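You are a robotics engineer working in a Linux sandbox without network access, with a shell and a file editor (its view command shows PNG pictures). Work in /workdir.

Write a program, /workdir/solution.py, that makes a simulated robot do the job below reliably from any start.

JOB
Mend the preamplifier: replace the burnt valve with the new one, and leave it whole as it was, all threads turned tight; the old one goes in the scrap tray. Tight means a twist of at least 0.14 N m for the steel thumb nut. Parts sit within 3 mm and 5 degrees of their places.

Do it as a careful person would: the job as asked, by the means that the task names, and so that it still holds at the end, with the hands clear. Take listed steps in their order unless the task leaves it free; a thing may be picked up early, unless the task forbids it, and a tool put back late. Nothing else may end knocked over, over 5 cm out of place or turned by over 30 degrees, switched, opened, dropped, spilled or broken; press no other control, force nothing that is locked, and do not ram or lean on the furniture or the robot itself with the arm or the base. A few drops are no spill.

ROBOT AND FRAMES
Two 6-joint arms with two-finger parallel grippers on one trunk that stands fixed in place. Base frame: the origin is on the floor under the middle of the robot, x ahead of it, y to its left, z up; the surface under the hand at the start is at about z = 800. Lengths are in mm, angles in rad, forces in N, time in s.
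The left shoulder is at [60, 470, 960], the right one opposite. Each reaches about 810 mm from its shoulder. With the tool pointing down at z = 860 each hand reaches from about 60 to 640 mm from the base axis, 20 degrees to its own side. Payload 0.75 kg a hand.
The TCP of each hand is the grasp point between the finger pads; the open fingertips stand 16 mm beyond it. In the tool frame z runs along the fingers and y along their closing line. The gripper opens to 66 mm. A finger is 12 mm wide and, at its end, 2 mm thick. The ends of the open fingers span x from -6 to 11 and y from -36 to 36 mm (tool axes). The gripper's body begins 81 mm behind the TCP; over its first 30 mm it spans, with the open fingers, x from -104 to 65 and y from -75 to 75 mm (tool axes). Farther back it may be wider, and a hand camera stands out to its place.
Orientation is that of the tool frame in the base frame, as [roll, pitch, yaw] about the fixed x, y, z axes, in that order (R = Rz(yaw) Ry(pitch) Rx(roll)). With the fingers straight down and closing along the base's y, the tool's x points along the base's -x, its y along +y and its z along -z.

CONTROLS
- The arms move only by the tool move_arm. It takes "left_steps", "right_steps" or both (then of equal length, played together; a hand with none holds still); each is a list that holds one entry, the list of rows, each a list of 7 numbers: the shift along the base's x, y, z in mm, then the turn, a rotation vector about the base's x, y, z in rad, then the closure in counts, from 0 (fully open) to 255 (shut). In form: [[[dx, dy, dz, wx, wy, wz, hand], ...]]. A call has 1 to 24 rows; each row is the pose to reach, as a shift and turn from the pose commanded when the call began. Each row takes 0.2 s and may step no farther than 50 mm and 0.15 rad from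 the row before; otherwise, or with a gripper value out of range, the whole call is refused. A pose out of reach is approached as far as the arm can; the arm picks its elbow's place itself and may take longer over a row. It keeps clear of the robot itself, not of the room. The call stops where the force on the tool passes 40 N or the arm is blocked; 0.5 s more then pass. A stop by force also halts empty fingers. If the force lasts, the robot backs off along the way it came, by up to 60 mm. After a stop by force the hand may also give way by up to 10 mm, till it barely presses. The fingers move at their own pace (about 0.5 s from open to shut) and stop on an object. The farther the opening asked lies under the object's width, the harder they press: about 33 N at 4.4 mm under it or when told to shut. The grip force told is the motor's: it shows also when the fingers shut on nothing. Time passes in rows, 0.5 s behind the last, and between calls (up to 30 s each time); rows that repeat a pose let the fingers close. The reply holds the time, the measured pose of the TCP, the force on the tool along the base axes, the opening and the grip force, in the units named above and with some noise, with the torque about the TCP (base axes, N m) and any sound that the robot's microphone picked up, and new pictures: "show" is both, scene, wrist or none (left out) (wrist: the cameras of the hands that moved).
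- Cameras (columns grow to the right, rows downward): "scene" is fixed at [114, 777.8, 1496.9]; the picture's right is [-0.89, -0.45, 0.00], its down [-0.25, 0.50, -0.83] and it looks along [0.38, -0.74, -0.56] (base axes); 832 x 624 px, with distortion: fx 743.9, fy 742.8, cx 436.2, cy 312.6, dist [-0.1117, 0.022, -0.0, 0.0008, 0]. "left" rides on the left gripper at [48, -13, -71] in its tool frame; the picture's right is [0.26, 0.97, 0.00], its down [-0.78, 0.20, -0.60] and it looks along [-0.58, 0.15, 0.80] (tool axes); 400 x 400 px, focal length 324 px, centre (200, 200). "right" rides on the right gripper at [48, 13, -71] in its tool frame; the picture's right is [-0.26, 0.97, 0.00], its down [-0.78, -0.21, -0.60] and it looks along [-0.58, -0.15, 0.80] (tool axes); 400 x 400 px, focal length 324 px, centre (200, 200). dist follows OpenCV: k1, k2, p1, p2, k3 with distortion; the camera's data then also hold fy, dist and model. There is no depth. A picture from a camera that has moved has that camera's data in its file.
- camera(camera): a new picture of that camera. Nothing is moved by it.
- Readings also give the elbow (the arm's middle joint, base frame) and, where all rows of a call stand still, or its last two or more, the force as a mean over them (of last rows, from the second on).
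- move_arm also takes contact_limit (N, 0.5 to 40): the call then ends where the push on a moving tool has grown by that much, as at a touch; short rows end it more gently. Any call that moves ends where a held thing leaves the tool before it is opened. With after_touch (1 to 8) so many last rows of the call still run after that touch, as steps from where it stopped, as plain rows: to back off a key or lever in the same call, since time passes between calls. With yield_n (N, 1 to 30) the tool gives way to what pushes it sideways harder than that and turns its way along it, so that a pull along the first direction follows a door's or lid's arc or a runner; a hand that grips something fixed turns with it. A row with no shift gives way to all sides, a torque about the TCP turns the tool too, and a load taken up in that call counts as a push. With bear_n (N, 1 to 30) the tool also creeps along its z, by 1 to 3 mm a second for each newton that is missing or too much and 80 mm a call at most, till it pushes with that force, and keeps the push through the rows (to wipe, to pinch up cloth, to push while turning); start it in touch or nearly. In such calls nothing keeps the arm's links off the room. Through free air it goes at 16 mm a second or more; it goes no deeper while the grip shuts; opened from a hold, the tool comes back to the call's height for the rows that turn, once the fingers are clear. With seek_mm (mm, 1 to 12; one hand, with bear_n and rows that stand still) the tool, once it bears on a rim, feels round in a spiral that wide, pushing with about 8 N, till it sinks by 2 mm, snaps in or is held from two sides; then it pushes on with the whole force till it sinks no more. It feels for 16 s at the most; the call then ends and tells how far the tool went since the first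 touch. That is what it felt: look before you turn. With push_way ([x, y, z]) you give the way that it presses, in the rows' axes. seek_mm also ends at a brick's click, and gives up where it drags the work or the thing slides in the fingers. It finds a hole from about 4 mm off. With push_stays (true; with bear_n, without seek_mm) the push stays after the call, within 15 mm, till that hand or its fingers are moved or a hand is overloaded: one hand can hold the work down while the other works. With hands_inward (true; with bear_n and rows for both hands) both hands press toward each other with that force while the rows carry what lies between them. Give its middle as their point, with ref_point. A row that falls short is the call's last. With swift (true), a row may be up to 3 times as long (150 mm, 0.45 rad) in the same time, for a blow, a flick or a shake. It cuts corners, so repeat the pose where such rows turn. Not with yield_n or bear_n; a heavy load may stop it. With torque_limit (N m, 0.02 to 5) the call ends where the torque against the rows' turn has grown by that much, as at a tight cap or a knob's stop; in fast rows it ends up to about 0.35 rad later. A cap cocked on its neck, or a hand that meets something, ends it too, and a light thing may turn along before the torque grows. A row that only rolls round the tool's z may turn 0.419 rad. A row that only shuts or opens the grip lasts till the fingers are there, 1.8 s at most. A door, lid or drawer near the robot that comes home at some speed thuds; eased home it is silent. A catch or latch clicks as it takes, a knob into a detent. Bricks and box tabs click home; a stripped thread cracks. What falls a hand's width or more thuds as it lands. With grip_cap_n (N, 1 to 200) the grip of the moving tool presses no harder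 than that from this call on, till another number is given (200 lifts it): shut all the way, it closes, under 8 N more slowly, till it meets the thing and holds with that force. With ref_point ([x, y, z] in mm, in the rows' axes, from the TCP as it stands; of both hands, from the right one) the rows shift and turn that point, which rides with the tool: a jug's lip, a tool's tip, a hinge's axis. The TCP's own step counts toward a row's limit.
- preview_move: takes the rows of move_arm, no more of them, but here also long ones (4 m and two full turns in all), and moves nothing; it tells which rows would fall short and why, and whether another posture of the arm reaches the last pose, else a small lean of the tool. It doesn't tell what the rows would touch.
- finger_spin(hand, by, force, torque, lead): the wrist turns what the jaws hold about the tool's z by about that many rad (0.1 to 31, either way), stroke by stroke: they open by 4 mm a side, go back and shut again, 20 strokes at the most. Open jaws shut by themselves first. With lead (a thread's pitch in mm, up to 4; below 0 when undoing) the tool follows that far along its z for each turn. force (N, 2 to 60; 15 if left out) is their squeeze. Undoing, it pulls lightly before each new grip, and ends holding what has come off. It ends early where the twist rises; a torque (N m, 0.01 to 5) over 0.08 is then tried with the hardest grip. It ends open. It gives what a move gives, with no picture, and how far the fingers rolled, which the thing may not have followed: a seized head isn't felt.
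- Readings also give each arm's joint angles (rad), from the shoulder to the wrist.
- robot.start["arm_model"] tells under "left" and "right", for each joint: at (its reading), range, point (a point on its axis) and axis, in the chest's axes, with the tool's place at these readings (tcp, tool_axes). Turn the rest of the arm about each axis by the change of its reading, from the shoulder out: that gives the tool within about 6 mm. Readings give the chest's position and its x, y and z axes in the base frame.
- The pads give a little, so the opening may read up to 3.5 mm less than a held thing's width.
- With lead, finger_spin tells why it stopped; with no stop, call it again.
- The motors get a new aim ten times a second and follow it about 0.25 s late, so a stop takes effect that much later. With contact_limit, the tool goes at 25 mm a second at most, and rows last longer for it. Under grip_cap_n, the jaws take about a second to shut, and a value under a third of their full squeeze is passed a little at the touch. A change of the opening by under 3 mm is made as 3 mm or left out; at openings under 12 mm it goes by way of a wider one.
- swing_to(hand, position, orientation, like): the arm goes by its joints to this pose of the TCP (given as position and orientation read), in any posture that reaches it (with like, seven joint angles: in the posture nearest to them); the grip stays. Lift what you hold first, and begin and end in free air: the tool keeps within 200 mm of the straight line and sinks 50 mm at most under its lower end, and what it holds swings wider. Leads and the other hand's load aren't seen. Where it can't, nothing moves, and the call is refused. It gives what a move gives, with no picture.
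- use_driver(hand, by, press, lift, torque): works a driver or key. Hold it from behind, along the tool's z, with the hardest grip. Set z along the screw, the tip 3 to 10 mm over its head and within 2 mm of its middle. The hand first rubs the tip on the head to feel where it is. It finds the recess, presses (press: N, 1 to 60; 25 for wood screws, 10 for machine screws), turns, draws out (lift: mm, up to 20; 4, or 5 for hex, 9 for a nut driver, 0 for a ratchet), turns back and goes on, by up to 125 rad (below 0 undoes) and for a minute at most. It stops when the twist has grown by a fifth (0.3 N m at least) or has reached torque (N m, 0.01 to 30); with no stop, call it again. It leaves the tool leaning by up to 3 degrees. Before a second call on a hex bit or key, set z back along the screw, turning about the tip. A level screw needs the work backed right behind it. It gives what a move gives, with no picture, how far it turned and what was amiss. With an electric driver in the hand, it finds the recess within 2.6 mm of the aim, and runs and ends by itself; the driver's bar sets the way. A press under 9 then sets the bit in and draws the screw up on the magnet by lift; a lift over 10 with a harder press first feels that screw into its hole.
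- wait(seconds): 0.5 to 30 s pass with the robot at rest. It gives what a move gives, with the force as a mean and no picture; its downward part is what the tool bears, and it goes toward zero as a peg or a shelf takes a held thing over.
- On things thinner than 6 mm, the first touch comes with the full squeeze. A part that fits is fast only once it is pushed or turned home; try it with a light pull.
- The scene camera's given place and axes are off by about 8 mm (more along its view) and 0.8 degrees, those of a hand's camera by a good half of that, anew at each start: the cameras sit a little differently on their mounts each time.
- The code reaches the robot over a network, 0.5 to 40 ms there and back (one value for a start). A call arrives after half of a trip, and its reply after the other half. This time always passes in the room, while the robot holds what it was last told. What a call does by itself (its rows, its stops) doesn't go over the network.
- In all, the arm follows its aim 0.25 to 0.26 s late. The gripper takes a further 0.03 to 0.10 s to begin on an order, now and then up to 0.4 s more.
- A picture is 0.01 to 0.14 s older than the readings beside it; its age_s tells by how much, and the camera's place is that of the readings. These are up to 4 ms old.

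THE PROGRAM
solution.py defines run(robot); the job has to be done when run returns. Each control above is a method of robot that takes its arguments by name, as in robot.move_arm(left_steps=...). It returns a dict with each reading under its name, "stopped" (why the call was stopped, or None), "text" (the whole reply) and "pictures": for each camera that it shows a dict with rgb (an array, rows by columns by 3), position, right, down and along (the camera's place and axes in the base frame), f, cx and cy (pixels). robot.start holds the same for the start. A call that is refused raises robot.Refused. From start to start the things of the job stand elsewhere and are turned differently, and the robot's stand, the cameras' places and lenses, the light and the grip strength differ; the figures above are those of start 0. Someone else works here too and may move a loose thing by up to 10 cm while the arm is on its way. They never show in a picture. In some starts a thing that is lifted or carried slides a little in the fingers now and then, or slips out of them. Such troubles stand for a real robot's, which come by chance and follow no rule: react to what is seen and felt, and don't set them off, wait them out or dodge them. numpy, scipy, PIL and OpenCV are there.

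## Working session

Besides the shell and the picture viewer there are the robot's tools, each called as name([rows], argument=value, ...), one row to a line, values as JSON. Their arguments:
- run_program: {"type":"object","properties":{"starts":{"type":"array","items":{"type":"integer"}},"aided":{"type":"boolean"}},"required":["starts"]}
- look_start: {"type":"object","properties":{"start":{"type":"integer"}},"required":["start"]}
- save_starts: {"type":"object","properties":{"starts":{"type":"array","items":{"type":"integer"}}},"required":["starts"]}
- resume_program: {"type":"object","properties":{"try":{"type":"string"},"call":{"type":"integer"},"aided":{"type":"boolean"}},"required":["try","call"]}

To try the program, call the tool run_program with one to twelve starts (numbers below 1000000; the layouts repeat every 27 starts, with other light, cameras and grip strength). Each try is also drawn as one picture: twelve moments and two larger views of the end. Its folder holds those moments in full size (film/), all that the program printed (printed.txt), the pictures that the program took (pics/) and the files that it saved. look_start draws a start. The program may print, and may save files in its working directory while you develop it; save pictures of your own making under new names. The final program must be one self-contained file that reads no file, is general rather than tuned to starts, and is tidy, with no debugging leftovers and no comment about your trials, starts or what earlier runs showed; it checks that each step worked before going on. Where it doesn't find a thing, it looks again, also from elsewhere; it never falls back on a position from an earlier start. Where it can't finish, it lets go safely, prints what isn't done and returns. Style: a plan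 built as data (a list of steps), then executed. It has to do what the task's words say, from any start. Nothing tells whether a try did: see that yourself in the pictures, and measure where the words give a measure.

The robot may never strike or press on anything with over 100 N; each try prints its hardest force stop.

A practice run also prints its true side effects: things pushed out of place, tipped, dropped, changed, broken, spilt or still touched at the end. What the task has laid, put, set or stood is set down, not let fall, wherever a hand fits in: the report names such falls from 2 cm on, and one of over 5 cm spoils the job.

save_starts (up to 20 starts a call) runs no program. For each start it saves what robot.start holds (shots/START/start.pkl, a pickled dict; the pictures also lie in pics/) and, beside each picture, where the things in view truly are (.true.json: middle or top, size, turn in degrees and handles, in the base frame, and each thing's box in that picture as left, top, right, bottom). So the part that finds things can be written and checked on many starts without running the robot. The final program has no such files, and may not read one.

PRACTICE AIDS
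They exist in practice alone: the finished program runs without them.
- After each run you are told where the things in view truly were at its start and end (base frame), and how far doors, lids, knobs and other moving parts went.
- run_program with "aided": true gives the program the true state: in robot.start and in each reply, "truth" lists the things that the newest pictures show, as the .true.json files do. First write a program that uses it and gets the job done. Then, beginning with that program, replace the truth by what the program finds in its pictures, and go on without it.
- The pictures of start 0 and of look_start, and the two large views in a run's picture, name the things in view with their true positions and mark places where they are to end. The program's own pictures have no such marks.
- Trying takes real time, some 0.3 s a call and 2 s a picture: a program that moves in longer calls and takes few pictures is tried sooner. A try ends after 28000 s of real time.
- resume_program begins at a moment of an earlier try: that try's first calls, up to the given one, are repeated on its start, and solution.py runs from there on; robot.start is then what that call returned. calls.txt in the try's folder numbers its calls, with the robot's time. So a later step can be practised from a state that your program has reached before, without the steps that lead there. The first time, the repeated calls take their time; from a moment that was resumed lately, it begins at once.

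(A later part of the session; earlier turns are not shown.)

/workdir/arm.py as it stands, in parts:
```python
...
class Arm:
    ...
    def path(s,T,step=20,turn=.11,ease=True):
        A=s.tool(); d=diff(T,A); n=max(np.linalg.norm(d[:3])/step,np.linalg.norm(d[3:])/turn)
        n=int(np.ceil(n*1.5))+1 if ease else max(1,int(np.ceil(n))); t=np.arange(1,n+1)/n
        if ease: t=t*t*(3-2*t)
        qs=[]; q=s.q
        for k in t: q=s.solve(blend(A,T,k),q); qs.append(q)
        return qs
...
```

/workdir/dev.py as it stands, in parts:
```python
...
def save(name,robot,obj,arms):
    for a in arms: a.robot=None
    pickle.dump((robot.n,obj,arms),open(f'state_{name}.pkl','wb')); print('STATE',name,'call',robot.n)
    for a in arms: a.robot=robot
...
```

run_program(starts=[300,301,302,303,304,305,306,307,308,309,310,311], aided=false)

```text
start 300: the program ran to its end; ended at 859 s after 569 calls; force stops 0; side effects: none; picture: runs/070_start300/film.png
truly, at the start (base frame, mm): valve guard middle [440.0, 215.0, 933.0], turned -90.0 degrees; tall valve middle [440.0, 265.0, 898.0], turned -90.0 degrees; tall valve middle [440.0, 165.0, 898.0], turned -90.0 degrees; new valve middle [360.0, 5.0, 846.0], turned 90.0 degrees; screening can middle [440.0, 215.0, 891.0], turned -90.0 degrees; steel thumb nut middle [440.0, 305.0, 949.0], turned -90.0 degrees; steel thumb nut middle [440.0, 125.0, 949.0], turned -90.0 degrees; scrap tray top [469.0, -9.0, 819.0], turned -19.0 degrees; preamplifier chassis middle [464.0, 215.0, 884.0], turned -90.0 degrees; repair board middle [430.0, 245.0, 813.0], turned -90.0 degrees; map sheet middle [400.0, -480.0, 800.0], its own corners [[505.0, -331.0, 800.0], [295.0, -331.0, 800.0], [295.0, -628.0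, 800.0], [505.0, -628.0, 800.0]], 100% lying open; preamplifier leaflet middle [697.0, 364.0, 933.0], turned -89.0 degrees
truly, at the end (base frame, mm): valve guard middle [439.0, 217.0, 933.0], turned -91.0 degrees; tall valve middle [441.0, 266.0, 898.0], turned -91.0 degrees; tall valve middle [439.0, 166.0, 898.0], turned -91.0 degrees; new valve middle [440.0, 216.0, 889.0], turned 89.0 degrees; screening can middle [440.0, 216.0, 891.0], turned -92.0 degrees; steel thumb nut middle [442.0, 306.0, 949.0], turned -28.0 degrees; steel thumb nut middle [438.0, 126.0, 949.0], turned -28.0 degrees; map sheet middle [400.0, -480.0, 800.0], its own corners [[505.0, -331.0, 800.0], [295.0, -331.0, 800.0], [295.0, -628.0, 800.0], [505.0, -628.0, 800.0]], 100% lying open; repair board middle [430.0, 245.0, 813.0], turned -90.0 degrees; preamplifier chassis middle [464.0, 216.0, 884.0], turned -91.0 degrees
The preamplifier is mended.

start 301: the program ran to its end; ended at 947 s after 639 calls; force stops 0; side effects: none; picture: runs/070_start301/film.png
truly, at the start (base frame, mm): valve guard middle [440.0, 165.0, 933.0], turned -90.0 degrees; tall valve middle [440.0, 215.0, 898.0], turned -90.0 degrees; tall valve middle [440.0, 115.0, 898.0], turned -90.0 degrees; new valve middle [360.0, -45.0, 846.0], turned 90.0 degrees; screening can middle [440.0, 165.0, 891.0], turned -90.0 degrees; steel thumb nut middle [440.0, 255.0, 949.0], turned -90.0 degrees; steel thumb nut middle [440.0, 75.0, 949.0], turned -90.0 degrees; scrap tray top [461.0, -28.0, 819.0], turned 97.0 degrees; scrap tray middle [461.0, -28.0, 828.0], turned 97.0 degrees; preamplifier chassis middle [464.0, 165.0, 884.0], turned -90.0 degrees; repair board middle [430.0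, 195.0, 813.0], turned -90.0 degrees
truly, at the end (base frame, mm): valve guard middle [430.0, 170.0, 933.0], turned -90.0 degrees; tall valve middle [431.0, 219.0, 898.0], turned -90.0 degrees; tall valve middle [431.0, 119.0, 898.0], turned -90.0 degrees; new valve middle [431.0, 169.0, 889.0], turned 76.0 degrees; screening can middle [431.0, 169.0, 891.0], turned -91.0 degrees; steel thumb nut middle [432.0, 259.0, 949.0], turned 0.0 degrees; steel thumb nut middle [431.0, 79.0, 949.0], turned 178.0 degrees; burnt valve middle [447.0, -21.0, 829.0], turned -105.0 degrees; scrap tray top [461.0, -28.0, 819.0], turned 97.0 degrees; map sheet middle [400.0, -530.0, 800.0], its own corners [[505.0, -381.0, 800.0], [295.0, -381.0, 800.0], [295.0, -678.0, 800.0], [505.0, -678.0, 800.0]], 100% lying open; repair board middle [430.0, 195.0, 813.0], turned -90.0 degrees; preamplifier chassis middle [456.0, 169.0, 884.0], turned -90.0 degrees
The preamplifier is mended.

start 302: the program ran to its end; ended at 1050 s after 759 calls; force stops 0; side effects: none; picture: runs/070_start302/film.png
truly, at the start (base frame, mm): valve guard middle [390.0, 115.0, 933.0], turned -90.0 degrees; tall valve middle [390.0, 165.0, 898.0], turned -90.0 degrees; tall valve middle [390.0, 65.0, 898.0], turned -90.0 degrees; new valve middle [310.0, -95.0, 846.0], turned 90.0 degrees; screening can middle [390.0, 115.0, 891.0], turned -90.0 degrees; steel thumb nut middle [390.0, 205.0, 949.0], turned -90.0 degrees; steel thumb nut middle [390.0, 25.0, 949.0], turned -90.0 degrees; burnt valve middle [390.0, 115.0, 889.0], turned -90.0 degrees; scrap tray top [410.0, -80.0, 819.0], turned 77.0 degrees; preamplifier chassis middle [414.0, 115.0, 884.0], turned -90.0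 degrees; repair board middle [380.0, 145.0, 813.0], turned -90.0 degrees; scrap tray middle [410.0, -80.0, 828.0], turned 77.0 degrees; preamplifier leaflet middle [646.0, 247.0, 933.0], turned -92.0 degrees
truly, at the end (base frame, mm): valve guard middle [379.0, 121.0, 933.0], turned -91.0 degrees; tall valve middle [381.0, 170.0, 898.0], turned -91.0 degrees; tall valve middle [380.0, 70.0, 898.0], turned -91.0 degrees; new valve middle [380.0, 120.0, 889.0], turned 59.0 degrees; screening can middle [380.0, 120.0, 891.0], turned -91.0 degrees; steel thumb nut middle [381.0, 210.0, 949.0], turned -28.0 degrees; steel thumb nut middle [379.0, 30.0, 949.0], turned 176.0 degrees; burnt valve middle [408.0, -85.0, 829.0], turned -123.0 degrees; scrap tray top [410.0, -80.0, 819.0], turned 77.0 degrees; map sheet middle [350.0, -580.0, 800.0], its own corners [[455.0, -431.0, 800.0], [245.0, -431.0, 800.0], [245.0, -728.0, 800.0], [455.0, -728.0, 800.0]], 100% lying open; box tag middle [600.0, -460.0, 800.0], turned -86.0 degrees; preamplifier chassis middle [405.0, 120.0, 884.0], turned -91.0 degrees; repair board middle [380.0, 145.0, 813.0], turned -90.0 degrees
put_on guard: the guard catches on the way down
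The preamplifier is mended.

start 303: the program ran to its end; ended at 980 s after 668 calls; force stops 0; side effects: none; picture: runs/070_start303/film.png
truly, at the start (base frame, mm): valve guard middle [390.0, 65.0, 933.0], turned -90.0 degrees; tall valve middle [390.0, 115.0, 898.0], turned -90.0 degrees; tall valve middle [390.0, 15.0, 898.0], turned -90.0 degrees; new valve middle [310.0, -145.0, 846.0], turned 90.0 degrees; screening can middle [390.0, 65.0, 891.0], turned -90.0 degrees; steel thumb nut middle [390.0, 155.0, 949.0], turned -90.0 degrees; burnt valve middle [390.0, 65.0, 889.0], turned -90.0 degrees; scrap tray top [405.0, -128.0, 819.0], turned -164.0 degrees; scrap tray middle [405.0, -128.0, 828.0], turned -164.0 degrees; preamplifier chassis middle [414.0, 65.0, 884.0], turned -90.0 degrees; repair board middle [380.0, 95.0, 813.0], turned -90.0 degrees; preamplifier leaflet middle [647.0, 218.0, 933.0], turned -93.0 degrees
truly, at the end (base frame, mm): valve guard middle [390.0, 65.0, 933.0], turned -91.0 degrees; tall valve middle [391.0, 115.0, 898.0], turned -91.0 degrees; tall valve middle [390.0, 14.0, 898.0], turned -91.0 degrees; new valve middle [391.0, 65.0, 889.0], turned 90.0 degrees; screening can middle [391.0, 65.0, 891.0], turned -91.0 degrees; steel thumb nut middle [392.0, 155.0, 949.0], turned -15.0 degrees; steel thumb nut middle [390.0, -25.0, 949.0], turned -43.0 degrees; burnt valve middle [406.0, -128.0, 829.0], turned 78.0 degrees; map sheet middle [350.0, -630.0, 800.0], its own corners [[455.0, -481.0, 800.0], [245.0, -481.0, 800.0], [245.0, -778.0, 800.0], [455.0, -778.0, 800.0]], 100% lying open; loan card middle [580.0, 500.0, 801.0], turned -180.0 degrees; scrap tray middle [405.0, -128.0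, 828.0], turned -164.0 degrees
The preamplifier is mended.

start 304: the program ran to its end; ended at 940 s after 636 calls; force stops 0; side effects: none; picture: runs/070_start304/film.png
truly, at the start (base frame, mm): valve guard middle [440.0, 165.0, 933.0], turned -90.0 degrees; tall valve middle [440.0, 215.0, 898.0], turned -90.0 degrees; tall valve middle [440.0, 115.0, 898.0], turned -90.0 degrees; screening can middle [440.0, 165.0, 891.0], turned -90.0 degrees; steel thumb nut middle [440.0, 255.0, 949.0], turned -90.0 degrees; steel thumb nut middle [440.0, 75.0, 949.0], turned -90.0 degrees; scrap tray top [490.0, -55.0, 819.0], turned 90.0 degrees; preamplifier chassis middle [464.0, 165.0, 884.0], turned -90.0 degrees; repair board middle [430.0, 195.0, 813.0], turned -90.0 degrees; map sheet middle [400.0, -530.0, 800.0], its own corners [[505.0, -381.0, 800.0], [295.0, -381.0, 800.0], [295.0, -678.0, 800.0], [505.0, -678.0, 800.0]], 100% lying open; scrap tray middle [490.0, -55.0, 828.0], turned 90.0 degrees
truly, at the end (base frame, mm): valve guard middle [437.0, 167.0, 933.0], turned -91.0 degrees; tall valve middle [438.0, 217.0, 898.0], turned -91.0 degrees; tall valve middle [436.0, 117.0, 898.0], turned -91.0 degrees; new valve middle [437.0, 167.0, 889.0], turned 74.0 degrees; screening can middle [437.0, 167.0, 891.0], turned -92.0 degrees; steel thumb nut middle [439.0, 257.0, 949.0], turned -36.0 degrees; steel thumb nut middle [435.0, 77.0, 949.0], turned -34.0 degrees; burnt valve middle [493.0, -49.0, 829.0], turned 32.0 degrees; scrap tray top [490.0, -55.0, 819.0], turned 90.0 degrees; map sheet middle [400.0, -530.0, 800.0], its own corners [[505.0, -381.0, 800.0], [295.0, -381.0, 800.0], [295.0, -678.0, 800.0],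 [505.0, -678.0, 800.0]], 100% lying open; repair board middle [430.0, 195.0, 813.0], turned -90.0 degrees; preamplifier chassis middle [462.0, 166.0, 884.0], turned -91.0 degrees
The preamplifier is mended.

start 305: the program ran to its end; ended at 956 s after 641 calls; force stops 0; side effects: none; picture: runs/070_start305/film.png
truly, at the start (base frame, mm): valve guard middle [390.0, 215.0, 933.0], turned -90.0 degrees; tall valve middle [390.0, 265.0, 898.0], turned -90.0 degrees; tall valve middle [390.0, 165.0, 898.0], turned -90.0 degrees; new valve middle [310.0, 5.0, 846.0], turned 90.0 degrees; screening can middle [390.0, 215.0, 891.0], turned -90.0 degrees; steel thumb nut middle [390.0, 305.0, 949.0], turned -90.0 degrees; steel thumb nut middle [390.0, 125.0, 949.0], turned -90.0 degrees; burnt valve middle [390.0, 215.0, 889.0], turned -90.0 degrees; scrap tray top [440.0, -5.0, 819.0], turned 90.0 degrees; preamplifier chassis middle [414.0, 215.0, 884.0], turned -90.0 degrees; repair board middle [380.0, 245.0, 813.0], turned -90.0 degrees; map sheet middle [350.0, -480.0, 800.0], its own corners [[455.0, -331.0, 800.0], [245.0, -331.0, 800.0], [245.0, -628.0, 800.0], [455.0, -628.0, 800.0]], 100% lying open; preamplifier leaflet middle [648.0, 356.0, 933.0], turned -95.0 degrees; scrap tray middle [440.0, -5.0, 828.0], turned 90.0 degrees; magnifying glass middle [585.0, -565.0, 809.0], turned 177.0 degrees
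truly, at the end (base frame, mm): valve guard middle [380.0, 219.0, 933.0], turned -89.0 degrees; tall valve middle [381.0, 268.0, 898.0], turned -89.0 degrees; tall valve middle [382.0, 168.0, 898.0], turned -89.0 degrees; new valve middle [381.0, 217.0, 889.0], turned 93.0 degrees; screening can middle [381.0, 218.0, 891.0], turned -90.0 degrees; steel thumb nut middle [380.0, 308.0, 949.0], turned -14.0 degrees; steel thumb nut middle [382.0, 128.0, 949.0], turned -169.0 degrees; burnt valve middle [434.0, -13.0, 829.0], turned -152.0 degrees; scrap tray top [440.0, -5.0, 819.0], turned 90.0 degrees; map sheet middle [350.0, -480.0, 800.0], its own corners [[455.0, -331.0, 800.0], [245.0, -331.0, 800.0], [245.0, -628.0, 800.0], [455.0, -628.0, 800.0]], 100% lying open; preamplifier chassis middle [406.0, 218.0, 884.0], turned -89.0 degrees; repair board middle [380.0, 245.0, 813.0], turned -90.0 degrees; preamplifier leaflet middle [648.0, 356.0, 933.0], turned -95.0 degrees; magnifying glass middle [585.0, -565.0, 809.0], turned 177.0 degrees; box tag middle [600.0, -435.0, 800.0], turned -95.0 degrees
The preamplifier is mended.

start 306: the program ran to its end; ended at 904 s after 626 calls; force stops 0; side effects: none; picture: runs/070_start306/film.png
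truly, at the start (base frame, mm): valve guard middle [390.0, 215.0, 933.0], turned -90.0 degrees; tall valve middle [390.0, 265.0, 898.0], turned -90.0 degrees; tall valve middle [390.0, 165.0, 898.0], turned -90.0 degrees; new valve middle [310.0, 5.0, 846.0], turned 90.0 degrees; screening can middle [390.0, 215.0, 891.0], turned -90.0 degrees; steel thumb nut middle [390.0, 305.0, 949.0], turned -90.0 degrees; steel thumb nut middle [390.0, 125.0, 949.0], turned -90.0 degrees; burnt valve middle [390.0, 215.0, 889.0], turned -90.0 degrees; scrap tray top [297.0, -91.0, 819.0], turned -76.0 degrees; map sheet middle [350.0, -480.0, 800.0], its own corners [[455.0, -331.0, 800.0], [245.0, -331.0, 800.0], [245.0, -628.0, 800.0], [455.0, -628.0, 800.0]], 100% lying open; preamplifier chassis middle [414.0, 215.0, 884.0], turned -90.0 degrees; repair board middle [380.0, 245.0, 813.0], turned -90.0 degrees; magnifying glass middle [585.0, -565.0, 809.0], turned 177.0 degrees
truly, at the end (base frame, mm): valve guard middle [384.0, 222.0, 933.0], turned -93.0 degrees; tall valve middle [387.0, 271.0, 898.0], turned -93.0 degrees; tall valve middle [382.0, 171.0, 898.0], turned -93.0 degrees; new valve middle [384.0, 221.0, 889.0], turned 74.0 degrees; screening can middle [384.0, 221.0, 891.0], turned -92.0 degrees; steel thumb nut middle [388.0, 311.0, 949.0], turned -31.0 degrees; steel thumb nut middle [380.0, 131.0, 949.0], turned -25.0 degrees; burnt valve middle [296.0, -94.0, 829.0], turned -35.0 degrees; scrap tray top [297.0, -91.0, 819.0], turned -76.0 degrees; map sheet middle [350.0, -480.0, 800.0], its own corners [[455.0, -331.0, 800.0], [245.0, -331.0, 800.0], [245.0, -628.0, 800.0], [455.0, -628.0, 800.0]], 100% lying open; preamplifier chassis middle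 [409.0, 220.0, 884.0], turned -93.0 degrees; repair board middle [380.0, 245.0, 813.0], turned -90.0 degrees; preamplifier leaflet middle [644.0, 380.0, 933.0], turned -93.0 degrees; magnifying glass middle [585.0, -565.0, 809.0], turned 177.0 degrees; box tag middle [600.0, -435.0, 800.0], turned -95.0 degrees; box tag middle [600.0, -360.0, 800.0], turned -86.0 degrees
The preamplifier is mended.

start 307: the program ran to its end; ended at 912 s after 628 calls; force stops 0; side effects: none; picture: runs/070_start307/film.png
truly, at the start (base frame, mm): valve guard middle [390.0, 115.0, 933.0], turned -90.0 degrees; tall valve middle [390.0, 165.0, 898.0], turned -90.0 degrees; tall valve middle [390.0, 65.0, 898.0], turned -90.0 degrees; new valve middle [310.0, -95.0, 846.0], turned 90.0 degrees; screening can middle [390.0, 115.0, 891.0], turned -90.0 degrees; steel thumb nut middle [390.0, 205.0, 949.0], turned -90.0 degrees; steel thumb nut middle [390.0, 25.0, 949.0], turned -90.0 degrees; burnt valve middle [390.0, 115.0, 889.0], turned -90.0 degrees; scrap tray top [440.0, -105.0, 819.0], turned 90.0 degrees; preamplifier chassis middle [414.0, 115.0, 884.0], turned -90.0 degrees; repair board middle [380.0, 145.0, 813.0], turned -90.0 degrees; scrap tray middle [440.0, -105.0, 828.0], turned 90.0 degrees; preamplifier leaflet middle [643.0, 260.0, 933.0], turned -89.0 degrees
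truly, at the end (base frame, mm): valve guard middle [389.0, 114.0, 933.0], turned -89.0 degrees; tall valve middle [389.0, 163.0, 898.0], turned -89.0 degrees; tall valve middle [391.0, 63.0, 898.0], turned -89.0 degrees; new valve middle [390.0, 113.0, 889.0], turned 60.0 degrees; screening can middle [390.0, 113.0, 891.0], turned -90.0 degrees; steel thumb nut middle [388.0, 203.0, 949.0], turned -91.0 degrees; steel thumb nut middle [391.0, 23.0, 949.0], turned -174.0 degrees; map sheet middle [350.0, -580.0, 800.0], its own corners [[455.0, -431.0, 800.0], [245.0, -431.0, 800.0], [245.0, -728.0, 800.0], [455.0, -728.0, 800.0]], 100% lying open; box tag middle [600.0, -460.0, 800.0], turned -86.0 degrees; repair board middle [380.0, 145.0, 813.0], turned -90.0 degrees
The preamplifier is mended.

start 308: the program ran to its end; ended at 1144 s after 786 calls; force stops 0; side effects: none; picture: runs/070_start308/film.png
truly, at the start (base frame, mm): valve guard middle [440.0, 115.0, 933.0], turned -90.0 degrees; tall valve middle [440.0, 165.0, 898.0], turned -90.0 degrees; tall valve middle [440.0, 65.0, 898.0], turned -90.0 degrees; new valve middle [360.0, -95.0, 846.0], turned 90.0 degrees; screening can middle [440.0, 115.0, 891.0], turned -90.0 degrees; steel thumb nut middle [440.0, 205.0, 949.0], turned -90.0 degrees; steel thumb nut middle [440.0, 25.0, 949.0], turned -90.0 degrees; burnt valve middle [440.0, 115.0, 889.0], turned -90.0 degrees; scrap tray top [450.0, -100.0, 819.0], turned -20.0 degrees; scrap tray middle [450.0, -100.0, 828.0], turned -20.0 degrees; preamplifier chassis middle [464.0, 115.0, 884.0], turned -90.0 degrees; repair board middle [430.0, 145.0, 813.0], turned -90.0 degrees
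truly, at the end (base frame, mm): valve guard middle [445.0, 111.0, 933.0], turned -88.0 degrees; tall valve middle [445.0, 160.0, 898.0], turned -88.0 degrees; tall valve middle [447.0, 60.0, 898.0], turned -88.0 degrees; new valve middle [446.0, 110.0, 889.0], turned 121.0 degrees; screening can middle [446.0, 110.0, 891.0], turned -91.0 degrees; steel thumb nut middle [443.0, 200.0, 949.0], turned -21.0 degrees; steel thumb nut middle [449.0, 20.0, 949.0], turned 74.0 degrees; burnt valve middle [452.0, -110.0, 829.0], turned 44.0 degrees; scrap tray top [450.0, -100.0, 819.0], turned -20.0 degrees; map sheet middle [400.0, -580.0, 800.0], its own corners [[505.0, -431.0, 800.0], [295.0, -431.0, 800.0], [295.0, -728.0, 800.0], [505.0, -728.0, 800.0]], 100% lying open
put_on guard: the guard catches on the way down
put_on guard: the guard catches on the way down
put_on right nut: the right nut is not where it was
The preamplifier is mended.

start 309: the program ran to its end; ended at 1126 s after 768 calls; force stops 0; side effects: none; picture: runs/070_start309/film.png
truly, at the start (base frame, mm): valve guard middle [390.0, 115.0, 933.0], turned -90.0 degrees; tall valve middle [390.0, 165.0, 898.0], turned -90.0 degrees; tall valve middle [390.0, 65.0, 898.0], turned -90.0 degrees; new valve middle [310.0, -95.0, 846.0], turned 90.0 degrees; screening can middle [390.0, 115.0, 891.0], turned -90.0 degrees; steel thumb nut middle [390.0, 205.0, 949.0], turned -90.0 degrees; steel thumb nut middle [390.0, 25.0, 949.0], turned -90.0 degrees; scrap tray top [417.0, -103.0, 819.0], turned 114.0 degrees; preamplifier chassis middle [414.0, 115.0, 884.0], turned -90.0 degrees; scrap tray middle [417.0, -103.0, 828.0], turned 114.0 degrees; repair board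 middle [380.0, 145.0, 813.0], turned -90.0 degrees; preamplifier leaflet middle [630.0, 280.0, 933.0], turned -90.0 degrees
truly, at the end (base frame, mm): valve guard middle [387.0, 113.0, 933.0], turned -88.0 degrees; tall valve middle [386.0, 163.0, 898.0], turned -88.0 degrees; tall valve middle [390.0, 63.0, 898.0], turned -88.0 degrees; new valve middle [388.0, 113.0, 889.0], turned 65.0 degrees; screening can middle [388.0, 113.0, 891.0], turned -89.0 degrees; steel thumb nut middle [385.0, 203.0, 949.0], turned -104.0 degrees; steel thumb nut middle [391.0, 23.0, 949.0], turned -168.0 degrees; burnt valve middle [422.0, -111.0, 829.0], turned -123.0 degrees; map sheet middle [350.0, -580.0, 800.0], its own corners [[455.0, -431.0, 800.0], [245.0, -431.0, 800.0], [245.0, -728.0, 800.0], [455.0, -728.0, 800.0]], 100% lying open; preamplifier leaflet middle [630.0, 280.0, 933.0], turned -90.0 degrees; box tag middle [600.0, -460.0, 800.0], turned -86.0 degrees; repair board middle [380.0, 145.0, 813.0], turned -90.0 degrees; loan card middle [580.0, 550.0, 801.0], turned -180.0 degrees; preamplifier chassis middle [413.0, 114.0, 884.0], turned -88.0 degrees
put_on new valve: the new valve does not go onto its seat
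put_on guard: the guard catches on the way down
put_on right nut: the right nut has been moved
put_on right nut: stopped in row 15 (left hand): the held thing left the tool; the commanded pose is now the measured one
The preamplifier is mended.

start 310: the program ran to its end; ended at 1012 s after 696 calls; force stops 0; side effects: none; picture: runs/070_start310/film.png
truly, at the start (base frame, mm): valve guard middle [490.0, 165.0, 933.0], turned -90.0 degrees; tall valve middle [490.0, 215.0, 898.0], turned -90.0 degrees; tall valve middle [490.0, 115.0, 898.0], turned -90.0 degrees; new valve middle [410.0, -45.0, 846.0], turned 90.0 degrees; screening can middle [490.0, 165.0, 891.0], turned -90.0 degrees; steel thumb nut middle [490.0, 255.0, 949.0], turned -90.0 degrees; steel thumb nut middle [490.0, 75.0, 949.0], turned -90.0 degrees; scrap tray top [504.0, -68.0, 819.0], turned 81.0 degrees; scrap tray middle [504.0, -68.0, 828.0], turned 81.0 degrees; preamplifier chassis middle [514.0, 165.0, 884.0], turned -90.0 degrees; repair board middle [480.0, 195.0, 813.0], turned -90.0 degrees
truly, at the end (base frame, mm): valve guard middle [487.0, 166.0, 933.0], turned -91.0 degrees; tall valve middle [488.0, 216.0, 898.0], turned -91.0 degrees; tall valve middle [487.0, 116.0, 898.0], turned -91.0 degrees; new valve middle [487.0, 166.0, 889.0], turned 58.0 degrees; screening can middle [487.0, 166.0, 891.0], turned -92.0 degrees; steel thumb nut middle [489.0, 256.0, 949.0], turned -33.0 degrees; steel thumb nut middle [486.0, 76.0, 949.0], turned -75.0 degrees; burnt valve middle [508.0, -66.0, 829.0], turned 18.0 degrees; scrap tray top [504.0, -68.0, 819.0], turned 81.0 degrees; map sheet middle [450.0, -530.0, 800.0], its own corners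 [[555.0, -381.0, 800.0], [345.0, -381.0, 800.0], [345.0, -678.0, 800.0], [555.0, -678.0, 800.0]], 100% lying open; repair board middle [480.0, 195.0, 813.0], turned -90.0 degrees
The preamplifier is mended.

start 311: the program ran to its end; ended at 1003 s after 665 calls; force stops 0; side effects: none; picture: runs/070_start311/film.png
truly, at the start (base frame, mm): valve guard middle [440.0, 165.0, 933.0], turned -90.0 degrees; tall valve middle [440.0, 215.0, 898.0], turned -90.0 degrees; tall valve middle [440.0, 115.0, 898.0], turned -90.0 degrees; new valve middle [360.0, -45.0, 846.0], turned 90.0 degrees; screening can middle [440.0, 165.0, 891.0], turned -90.0 degrees; steel thumb nut middle [440.0, 255.0, 949.0], turned -90.0 degrees; steel thumb nut middle [440.0, 75.0, 949.0], turned -90.0 degrees; scrap tray top [490.0, -55.0, 819.0], turned 90.0 degrees; preamplifier chassis middle [464.0, 165.0, 884.0], turned -90.0 degrees; repair board middle [430.0, 195.0, 813.0], turned -90.0 degrees; scrap tray middle [490.0, -55.0, 828.0], turned 90.0 degrees
truly, at the end (base frame, mm): valve guard middle [436.0, 167.0, 933.0], turned -92.0 degrees; tall valve middle [438.0, 216.0, 898.0], turned -92.0 degrees; tall valve middle [435.0, 116.0, 898.0], turned -92.0 degrees; new valve middle [437.0, 166.0, 889.0], turned 75.0 degrees; screening can middle [437.0, 166.0, 891.0], turned -93.0 degrees; steel thumb nut middle [440.0, 256.0, 949.0], turned -37.0 degrees; steel thumb nut middle [434.0, 76.0, 949.0], turned -36.0 degrees; map sheet middle [400.0, -530.0, 800.0], its own corners [[505.0, -381.0, 800.0], [295.0, -381.0, 800.0], [295.0, -678.0, 800.0], [505.0, -678.0, 800.0]], 100% lying open; repair board middle [430.0, 195.0, 813.0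], turned -90.0 degrees; preamplifier chassis middle [461.0, 166.0, 884.0], turned -92.0 degrees
put_on guard: stopped in row 6 (left hand): the held thing left the tool; the commanded pose is now the measured one
The preamplifier is mended.
```

```bash
cd /workdir; ls runs/070_start300 | head; ls runs/070_start300/pics | tail -6; tail -25 runs/070_start300/calls.txt | cut -c1-260
python3 - <<'E'
import glob,os
from PIL import Image, ImageDraw
W=230
sheet=Image.new('RGB',(6*W,4*W))
for i,s in enumerate(range(300,312)):
    d=f'runs/070_start{s}/pics'
    for j,side in enumerate(('left','right')):
        f=sorted(glob.glob(f'{d}/*_{side}.png'))[-1]
        im=Image.open(f).convert('RGB').resize((W,W))
        ImageDraw.Draw(im).text((4,4),f'{s} {os.path.basename(f)}',fill=(255,255,0))
        sheet.paste(im,((i%6)*W,((i//6)*2+j)*W))
sheet.save('v/a.png')
E
```

```text
calls.txt
film
film.png
pics
printed.txt
solution.py
617_left.json
617_left.png
620_right.json
620_right.png
621_right.json
621_right.png
545 829.2 s move_arm
546 830.4 s move_arm
547 831.2 s move_arm
548 831.9 s move_arm
549 832.6 s move_arm
550 833.3 s move_arm
551 834.0 s move_arm
552 834.8 s move_arm
553 835.5 s move_arm
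554 836.2 s move_arm
555 836.9 s move_arm
556 837.6 s move_arm
557 838.4 s move_arm
558 839.1 s move_arm
559 840.0 s move_arm
560 840.7 s move_arm
561 842.0 s move_arm
562 842.0 s camera
563 844.6 s move_arm
564 844.6 s camera
565 849.1 s move_arm
566 854.2 s move_arm
567 854.2 s camera
568 854.2 s camera
569 859.4 s move_arm
```

View /workdir/v/a.png

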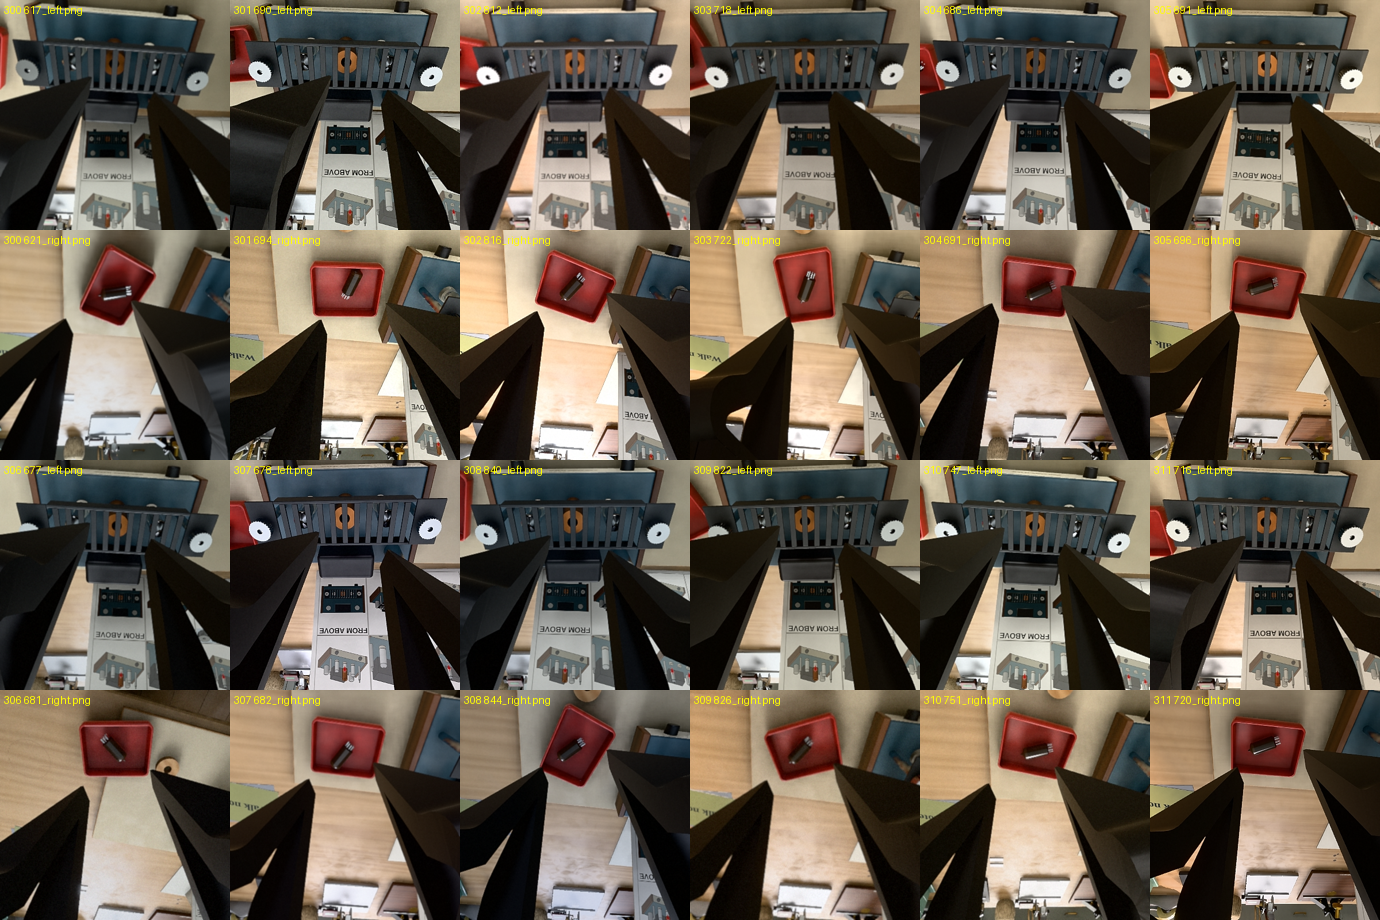

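```bash
cd /workdir; echo ---; cat src/40_arm.py
```

```text
---
# ---------------------------------------------------------------- the hand and the arm

UPPER_ARM, FOREARM, WRIST = np.array([59.55, 0, 300]), 300.0, 199.7
REACH = 594.0   # shoulder to wrist; farther out the force readings are useless
JOINT_RANGE = np.array([[-165, -98, 5, -100, 8, -168], [165, 68, 170, 100, 120, 168]]) * DEG
COMPLIANCE = np.array([5, 5.3, 5.3, 20, 12, 100]) / 1000    # rad per N m
DOWNWARD = pose(rotation=np.diag([-1.0, 1, -1]))
# The middle of the pads, with its z on the line from the wrist through it.
PINCH = pose((2.8, 0, 9), turned((0, 2.8 / (WRIST + 9), 0)))


def finger(opening, side, lengths):
    """Corners of a finger, in the tool frame, at these lengths from its tip."""
    return np.array([(x, side * (opening / 2 + y), 16 - length) for length in lengths
                     for x in (8.2 + 0.2 * length, -1.4 - 0.36 * length)
                     for y in (0.05 + 0.1 * length, 2.05 + 0.45 * length)])


def hand_points(opening):
    """Points on the fingers, the gripper's body, the camera and the wrist, in the tool frame."""
    fingers = np.vstack([finger(opening, side, range(0, 61, 5)) for side in (-1, 1)])
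    body = [(x, y, -81) for x in np.linspace(-104, 65, 8) for y in np.linspace(-75, 75, 7)]
    camera = [(x, y, -58) for x in (35, 50, 65) for y in np.linspace(-36, 36, 7)]
    wrist = [(55 * np.cos(angle), 55 * np.sin(angle), z) for z in (-150, -240) for angle in YAWS[::3]]
    return np.vstack([fingers, (fingers[2::4] + fingers[1::4]) / 2, body, camera, wrist])


def finger_outline(view, mount, opening):
    shape = Shape()
    for side in (-1, 1):
        corners = finger(opening, side, (0, 42))
        hull = cv2.convexHull(view.project(mount, corners).astype(np.float32), returnPoints=False).ravel()
        for a, b in zip(hull, np.roll(hull, -1)):
            if min(a, b) < 4:
                shape.line(corners[a], corners[b], int(norm(corners[a] - corners[b])) + 4, LIGHTER)
    return Outline(view, shape, mount)


class Arm:
    """One arm: where its hand truly is, and how to get it somewhere despite its soft joints."""

    def __init__(self, robot, side):
        self.robot, self.side, self.sign = robot, side, 1 if side == "left" else -1
        self.shoulder = np.array(robot.start["chest position"]) + (60, 470 * self.sign, 0)
        self.base = np.eye(4)           # the robot's frame in the amplifier's
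        self.offsets = np.zeros(6)      # true joint angles less their readings
        self.read(robot.start)
        self.mount = self.told_mount = inv(self.told) @ View(robot.start["pictures"][side]).told
        # Covariance of the joint offsets, the camera's mount and the base.
        self.doubt = spread(np.array([1.5, 1.2, 1.5, 3, 3, 2.5]) * DEG, [0.12] * 3, [0.35 * DEG] * 3,
                            15, 15, 4, np.array([0.4, 0.4, 2]) * DEG)
        self.last_look = self.joints
        self.friction = np.full((2, 6), 0.85)   # of each joint, forwards and backwards
        self.extra_sag, self.aim_doubt = np.zeros(6), spread([0] * 6, [0.003] * 6)
        self.forget_aim()
        self.opening = 66.0
        self.held, self.hold = None, None

    # Kinematics, in the robot's frame.

    def forward(self, joints):
        """The tool's pose and its Jacobian."""
        axes = np.array([(0, 0, -self.sign), (0, 1, 0), (0, 1, 0)] * 2, float)
        axes[5] = axes[0]
        links = {2: UPPER_ARM, 3: (0, 0, FOREARM)}
        point, rotation, points, ways = self.shoulder, np.eye(3), [], []
        for index, (axis, angle) in enumerate(zip(axes, joints)):
            point = point + rotation @ links.get(index, (0, 0, 0))
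            points.append(point)
            ways.append(rotation @ axis)
            rotation = rotation @ turned(axis * angle)
        point = point + rotation[:, 2] * WRIST
        return pose(point, rotation), np.hstack([np.cross(ways, point - np.array(points)), ways]).T

    def inverse(self, tool):
        wrist = moved(tool, (0, 0, -WRIST)) - self.shoulder
        upper, span = norm(UPPER_ARM), norm(wrist)
        slant = np.arctan2(norm(wrist[:2]), wrist[2])
        lift = slant - np.arccos(min(1, (upper ** 2 + span ** 2 - FOREARM ** 2) / (2 * upper * span)))
        lift -= np.arctan2(UPPER_ARM[0], UPPER_ARM[2])
        fore = slant + np.arccos(min(1, (FOREARM ** 2 + span ** 2 - upper ** 2) / (2 * FOREARM * span)))
        rest = (turned((0, 0, heading(wrist))) @ turned((0, fore, 0))).T @ tool[:3, :3]
        return np.array([-self.sign * heading(wrist), lift, fore - lift, -self.sign * heading(rest[:, 2]),
                         np.arccos(np.clip(rest[2, 2], -1, 1)), -self.sign * np.arctan2(rest[2, 1], -rest[2, 0])])

    # The same in the amplifier's frame, with the errors that the camera has shown.

    def tool(self, joints=None):
        return self.base @ self.forward((self.joints if joints is None else joints) + self.offsets)[0]

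    def camera(self):
        return self.tool() @ self.mount

    def joints_for(self, tool):
        return self.inverse(inv(self.base) @ tool) - self.offsets

    def bearing(self, point):
        return heading(point - moved(self.base, self.shoulder))

    def reaches(self, tool):
        wrist = moved(inv(self.base) @ tool, (0, 0, -WRIST))
        joints = self.joints_for(tool)
        return (norm(wrist - self.shoulder) < self.span() - 3
                and (JOINT_RANGE[0] < joints).all() and (joints < JOINT_RANGE[1]).all())

    def span(self):
        """The true distance from shoulder to wrist at which the readings tell REACH."""
        return REACH - 60 * self.offsets[2]

    def within_reach(self, tool, pivot=None):
        """The pose, leant about the pivot towards the shoulder as far as the arm needs."""
        pivot = (tool @ PINCH)[:3, 3] if pivot is None else pivot
        wrist, shoulder = moved(tool, (0, 0, -WRIST)) - pivot, moved(self.base, self.shoulder) - pivot
        a, b = norm(wrist), norm(shoulder)
        allowed = np.arccos(np.clip((a * a + b * b - self.span() ** 2) / (2 * a * b), -1, 1))
        lean = max(0, np.arccos(wrist @ shoulder / (a * b)) - allowed)
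        return about(pivot, unit(np.cross(wrist, shoulder)) * lean) @ tool

    # Readings.

    def read(self, reply):
        self.reply = reply
        self.width, self.force, self.torque, position, angles, joints = (
            np.array(reply[f"{self.side}_{name}"]) for name in
            ("grip_width", "contact_force", "ft_torque", "position", "orientation", "joint angles"))
        self.told = pose(position, Rotation.from_euler("xyz", angles).as_matrix())
        joints = np.delete(joints, 2)
        tool, slope = self.forward(joints)
        weighted = slope.T * np.repeat([1 / 0.08 ** 2, 1 / 5e-4 ** 2], 3)
        self.joints = joints + solve(weighted @ slope + np.eye(6) / 5e-4 ** 2, weighted @ between(self.told, tool))

    def heard(self, *sounds):
        lines = [line for line in self.reply["text"].splitlines() if line.startswith("heard")]
        return any(sound in line for line in lines for sound in sounds)

    @staticmethod
    def sag_and_play(joints):
        """How far the joints hang beyond their aim, and by how much friction can hold them off that."""
        radius = (UPPER_ARM[0] * np.cos(joints[1]) + UPPER_ARM[2] * np.sin(joints[1])
                  + FOREARM * np.sin(joints[1] + joints[2]))
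        lean = np.sin(joints[[1, 2, 4]].sum())
        return np.array([(0, 0.038 * radius, 8 + 4 * lean, 0, 9 * lean, 0),
                         (2, 0.026 * radius, 7, 2.5, 3.5, 2)]) / 1000

    def load(self):
        """The joint torques that the force and torque readings stand for."""
        tool, slope = self.forward(self.joints)
        at_wrist = slope[:3, :3] - np.cross(slope[3:, :3].T, tool[:3, 2] * WRIST).T
        return np.r_[self.force @ at_wrist / 1000, self.torque @ slope[3:, 3:]]

    def felt_aim(self):
        return self.joints - self.sag_and_play(self.joints)[0] - COMPLIANCE * self.load()

    def forget_aim(self):
        """Start anew from what is felt, as a stop changes the commanded pose."""
        self.aim = self.felt_aim()
        self.aim_doubt = spread([3] * 3, [0.01] * 3, np.sqrt(np.diag(self.aim_doubt))[6:])

    def learn_aim(self, travelled):
        """Correct the commanded pose and the joints' sag by the motors' torque (a Kalman update)."""
        tool, slope = self.forward(self.aim - self.extra_sag)
        by_pose = solve(slope, block_diag(np.eye(3), tool[:3, :3]))
        effect = np.hstack([by_pose, np.eye(6)])
        doubt = self.aim_doubt + spread([0.02] * 3, [5e-5] * 3, [0.0015 * np.sqrt(travelled + 0.005)] * 6)
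        noise = (by_pose @ spread([0.4] * 3, [0.002] * 3) @ by_pose.T
                 + spread(0.002 + 0.25 * np.abs(COMPLIANCE * self.load())))
        gain = doubt @ effect.T @ inv(effect @ doubt @ effect.T + noise)
        change = gain @ (self.felt_aim() - self.aim)
        self.aim, self.extra_sag = self.aim + effect @ change, self.extra_sag + change[6:]
        self.aim_doubt = doubt - gain @ effect @ doubt

    def twist(self):
        """The torque with which the held thing resists a clockwise turn."""
        return float(-self.torque @ self.told[:3, 2])

    # Moving.

    def send(self, aims, opening=None, **options):
        """Give the motors these aims in turn; returns why the move was stopped, if it was."""
        self.opening = self.opening if opening is None else opening
        closure = float(np.clip(255 * (1 - self.opening / 66), 0, 255))
        path, last, origin = [], self.aim, self.aim
        for aim in aims:
            step = between(self.forward(aim)[0], self.forward(last)[0])
            count = int(max(norm(step[:3]) / 45, norm(step[3:]) / (0.4 if options.get("swift") else 0.14))) + 1
            path += list(np.linspace(last, aim, count + 1)[1:])
            last = aim
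        for first in range(0, len(path), 24):
            start, *poses = (self.forward(aim - self.extra_sag)[0] for aim in [self.aim, *path[first:first + 24]])
            rows = [[*map(float, between(tool, start)), closure] for tool in poses]
            try:
                self.read(self.robot.move_arm(**{f"{self.side}_steps": [rows]}, **options))
            except self.robot.Refused as refusal:
                raise Mishap(str(refusal)) from refusal
            self.aim = path[first + len(rows) - 1]
            stopped = self.reply["stopped"] or "out of reach" in self.reply["text"] and "out of reach"
            if stopped:
                self.forget_aim()
                return stopped
        self.learn_aim(np.abs(self.aim - origin)[:5].sum())
        return None

    def move(self, aims, opening=None):
        stopped = self.send(aims, opening)
        if stopped:
            raise Mishap(stopped)

    def edge(self, joints, ways):
        """The aim at which joints that stand there are about to turn these ways."""
        sag, play = self.sag_and_play(joints)
        return joints - sag + ways * play * np.where(ways > 0, *self.friction)

    def follow(self, path, opening=None):
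        """Go through these joint angles, aiming ahead by what sag and friction take away."""
        ways = np.clip((self.aim - self.slack_aim()) / self.sag_and_play(self.joints)[1], -1, 1)
        at, aims = self.joints, []
        for joints in path:
            going = np.abs(joints - at) > 4e-4
            ways, at = np.where(going, np.sign(joints - at), ways), np.where(going, joints, at)
            aims.append(self.edge(at, ways))
        self.move(aims + aims[-1:], opening)
        if np.abs(self.joints - path[-1]).max() > 0.1:
            raise Mishap(f"the {self.side} arm is held up on its way")

    def line(self, start, end):
        """Joint angles along a straight line between two poses, with a soft start and stop."""
        first, last = (self.joints_for(self.within_reach(tool)) for tool in (start, end))
        points = [(tool @ PINCH)[:3, 3] for tool in (start, end)]
        turn = max(np.abs(last - first)[[0, 5]].max(), norm(between(self.tool(last), self.tool(first))[3:]))
        count = int(1.5 * max(norm(points[1] - points[0]) / 30, turn / 0.13)) + 2
        level = norm(between(end, start)[3:]) < 0.3
        path = []
        for part in np.arange(1, count + 1) / count:
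            part = part * part * (3 - 2 * part)
            tool = nudged(start, between(end, start) * part) if level else self.tool(first + (last - first) * part)
            shift = points[0] + (points[1] - points[0]) * part - (tool @ PINCH)[:3, 3]
            path.append(np.clip(self.joints_for(self.within_reach(pose(shift) @ tool)), *JOINT_RANGE))
        return path

    def go(self, tool, opening=None):
        self.follow(self.line(self.tool(), tool), opening)

    def trim(self, tool, point=PINCH, tolerance=0.7, above=0, yaw_tolerance=2 * DEG, tries=8):
        """Bring a point on the hand to its goal, or to that far above it on the shoulder's arc.

        Every move scatters a little, so only the joints that have to move are asked to,
        the others are left slack, and the first result that is good enough is kept.
        """
        limits = np.array([tolerance, tolerance, max(1.3, 1.6 * tolerance), 0.8 * DEG, 0.8 * DEG, yaw_tolerance])
        for attempt in range(tries + 1):
            slope = self.slope(point)
            shear = np.eye(6)
            shear[:2, 2] = -slope[:2, 1] / slope[2, 1]
            error = shear @ between(tool @ point, self.tool() @ point) + (0, 0, above, 0, 0, 0)
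            error, slope = error / limits, shear @ slope / limits[:, None]
            good = max(norm(error[:2]), np.abs(error).max()) < 1
            if good or attempt == tries:
                return good
            chosen = np.array(list(product((0.0, 1.0), repeat=6)))
            slopes_of = slope * chosen[:, None]
            damped = slopes_of.transpose(0, 2, 1) @ slopes_of + 2000 * np.eye(6)
            steps = solve(damped, (error @ slopes_of)[..., None])[..., 0]
            self.creep(steps[np.argmin(norm(error - steps @ slope.T, axis=1) ** 2 + 0.3 * chosen.sum(1))])

    def slope(self, point):
        return slopes(lambda step: between(self.tool(self.joints + step) @ point, self.tool() @ point), 6)

    def creep(self, step):
        """Turn some joints a little, and learn their friction from how far they get."""
        before, ways = self.joints, np.sign(step)
        self.move([self.edge(before, ways) + step * part for part in (0, 0.6, 1)])
        gone, asked = ways * (self.joints - before), np.abs(step)
        excess = np.where(gone < 0.25 * asked, -0.6, np.clip((gone - asked) / self.sag_and_play(before)[1], -0.6, 0.6))
        self.friction = np.clip(self.friction * (1 - 0.3 * excess * [ways > 0, ways < 0]), 0.4, 2)

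    def land(self, depth):
        """Sink by the shoulder joint alone, which leaves the hand on its line."""
        shoulder = np.eye(6)[1]
        edge, drop = self.edge(self.joints, shoulder), shoulder * depth / -self.slope(PINCH)[2, 1]
        self.move([edge + drop * part for part in (0, 0.4, 0.7, 1, 1)])

    def slack_aim(self):
        """The aim with which the arm stays where it is and presses on nothing."""
        return self.joints - self.sag_and_play(self.joints)[0]

    def relax(self):
        self.move([self.slack_aim()] * 2)

    def pulling(self, force):
        """The change of aim that pulls straight up with that force; below 0 it pushes down."""
        return COMPLIANCE * self.forward(self.joints + self.offsets)[1][2] * force / 1000

    def pull(self, slack, force):
        goal = slack + self.pulling(force)
        self.move([(self.aim + goal) / 2, goal])

    def grips(self, thing):
        return abs(self.width - thing.kind.width) < 2.5

    def lifting(self):
        """The upward force that the shoulder joint's torque stands for, its friction included."""
        return -1000 * self.load()[1] / self.forward(self.joints)[1][2, 1]

    def grip(self, opening):
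        self.move([self.aim], opening)

    def roll(self, angle, opening, aim=None, pace=0.36, **options):
        """Turn about the pinch with the wrist alone, anticlockwise from above; may be stopped."""
        start, aim = self.forward(self.joints)[0] @ PINCH, self.aim if aim is None else aim
        aims = [aim] if opening != self.opening else []
        for part in np.linspace(0, 1, int(abs(angle) / pace) + 2)[1:]:
            change = self.inverse(start @ upright(yaw=-angle * part) @ inv(PINCH)) - self.joints
            change[5] = (change[5] - self.sign * angle * part + np.pi) % (2 * np.pi) - np.pi + self.sign * angle * part
            aims.append(aim + change * (0, 0, 0, 1.3, 1.3, 1))
        return self.send(aims, opening, swift=True, **options)

    # Looking.

    def snapshot(self):
        view = View(self.robot.camera(camera=self.side)["pictures"][self.side])
        self.joints = self.inverse(view.told @ inv(self.told_mount))
        return view

    def picture(self):
        """A view with the fingers and what they hold masked out."""
        view = self.snapshot()
        if self.held:
            self.check_hold(view)
            for corners in self.held.shape.corners():
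                view.hide(self.mount, moved(self.hold, corners), 3)
            if self.held.kind.round:
                view.hide(self.mount, self.held.points(self.hold), 8)
        for side in (-1, 1):
            links = [(x, side * (self.width / 2 + y), z) for x, z in ((34, -34), (-24, -50)) for y in (5, 32)]
            view.hide(self.mount, np.vstack([finger(self.width, side, (0, 52)), links]))
        return view

    def check_hold(self, view):
        """See that the held thing is still there, and whether it has slid between the fingers."""
        if not self.grips(self.held):
            raise Mishap(f"the {self.held.name} is no longer in the hand")
        pinch = upright(z=self.held.kind.pinch)
        fit = fit_slide(view, Shape().include(self.held.shape, inv(pinch)), self.mount, self.hold @ pinch)
        if fit.support > 0.42:
            self.hold = fit.frame @ inv(pinch)

    def fit_mount(self):
        """Find how the camera sits on the hand from the fingers' outlines."""
        shots, fits = [], []
        for opening in (24, 44, 66):
            self.grip(opening)
            shots.append((self.snapshot(), float(self.width)))

        def outlines(mount):
            return [finger_outline(view, mount, width) for view, width in shots]

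        for depth in (-9, -4.5, 0, 4.5, 9):
            start = self.told_mount @ pose((0, 0, depth))
            outline = outlines(start)[0]
            start = start @ pose((*outline.best_shifts(44)[0] * -85 / outline.view.focal, 0))
            fits.append(align(outlines, self.told_mount, inv(spread([4] * 3, [0.006] * 3)), (12, 8, 5, 3, 2, 2), start))
        fit = max(fits, key=Fit.merit)
        if fit.support < 0.5:
            raise Mishap(f"the {self.side} camera does not show the fingers clearly")
        self.mount = fit.frame

    def corrected(self, change):
        centre = np.array([0, 0, 900.0])
        return (self.offsets + change[:6], pose(change[6:9]) @ about(PINCH[:3, 3], change[9:12]) @ self.mount,
                pose(change[12:15]) @ about(centre, change[15:]) @ self.base)

    def loosen(self, shift, turn):
        """Allow for the amplifier having slid or turned by about that much."""
        self.doubt = self.doubt + spread([0] * 12, shift, shift, 0, 0, 0, turn)

    def sight(self, view, shape, needed, wide=False):
        """Correct the arm's errors by a view of the amplifier (a Kalman update), if enough of it fits."""
        camera = self.camera()

        def camera_error(change):
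            offsets, mount, base = self.corrected(change)
            return between(base @ self.forward(self.joints + offsets)[0] @ mount, camera)

        slope = slopes(camera_error, 18)
        travelled = min(np.abs(self.joints - self.last_look).sum(), 2) + 0.03
        drift = spread([0.02 * DEG] * 6, [0] * 6, 0.4, 0.4, 0.1, np.array([0.01, 0.01, 0.05]) * DEG)
        doubt = self.doubt + travelled * drift
        expected = slope @ doubt @ slope.T + spread([0.15] * 3, [0.05 * DEG] * 3)
        prior = inv(4 * expected)
        fit = fit_camera(view, shape, camera, prior, 50 if wide else 10)
        fits = fit.support > (needed if wide else needed - 0.1)
        if fits:
            gain = doubt @ slope.T @ inv(np.eye(6) + fit.information @ expected)
            change = gain @ (fit.information + prior) @ between(fit.frame, camera)
            self.offsets, self.mount, self.base = self.corrected(change)
            self.doubt, self.last_look = doubt - gain @ fit.information @ slope @ doubt, self.joints
        return fits
```

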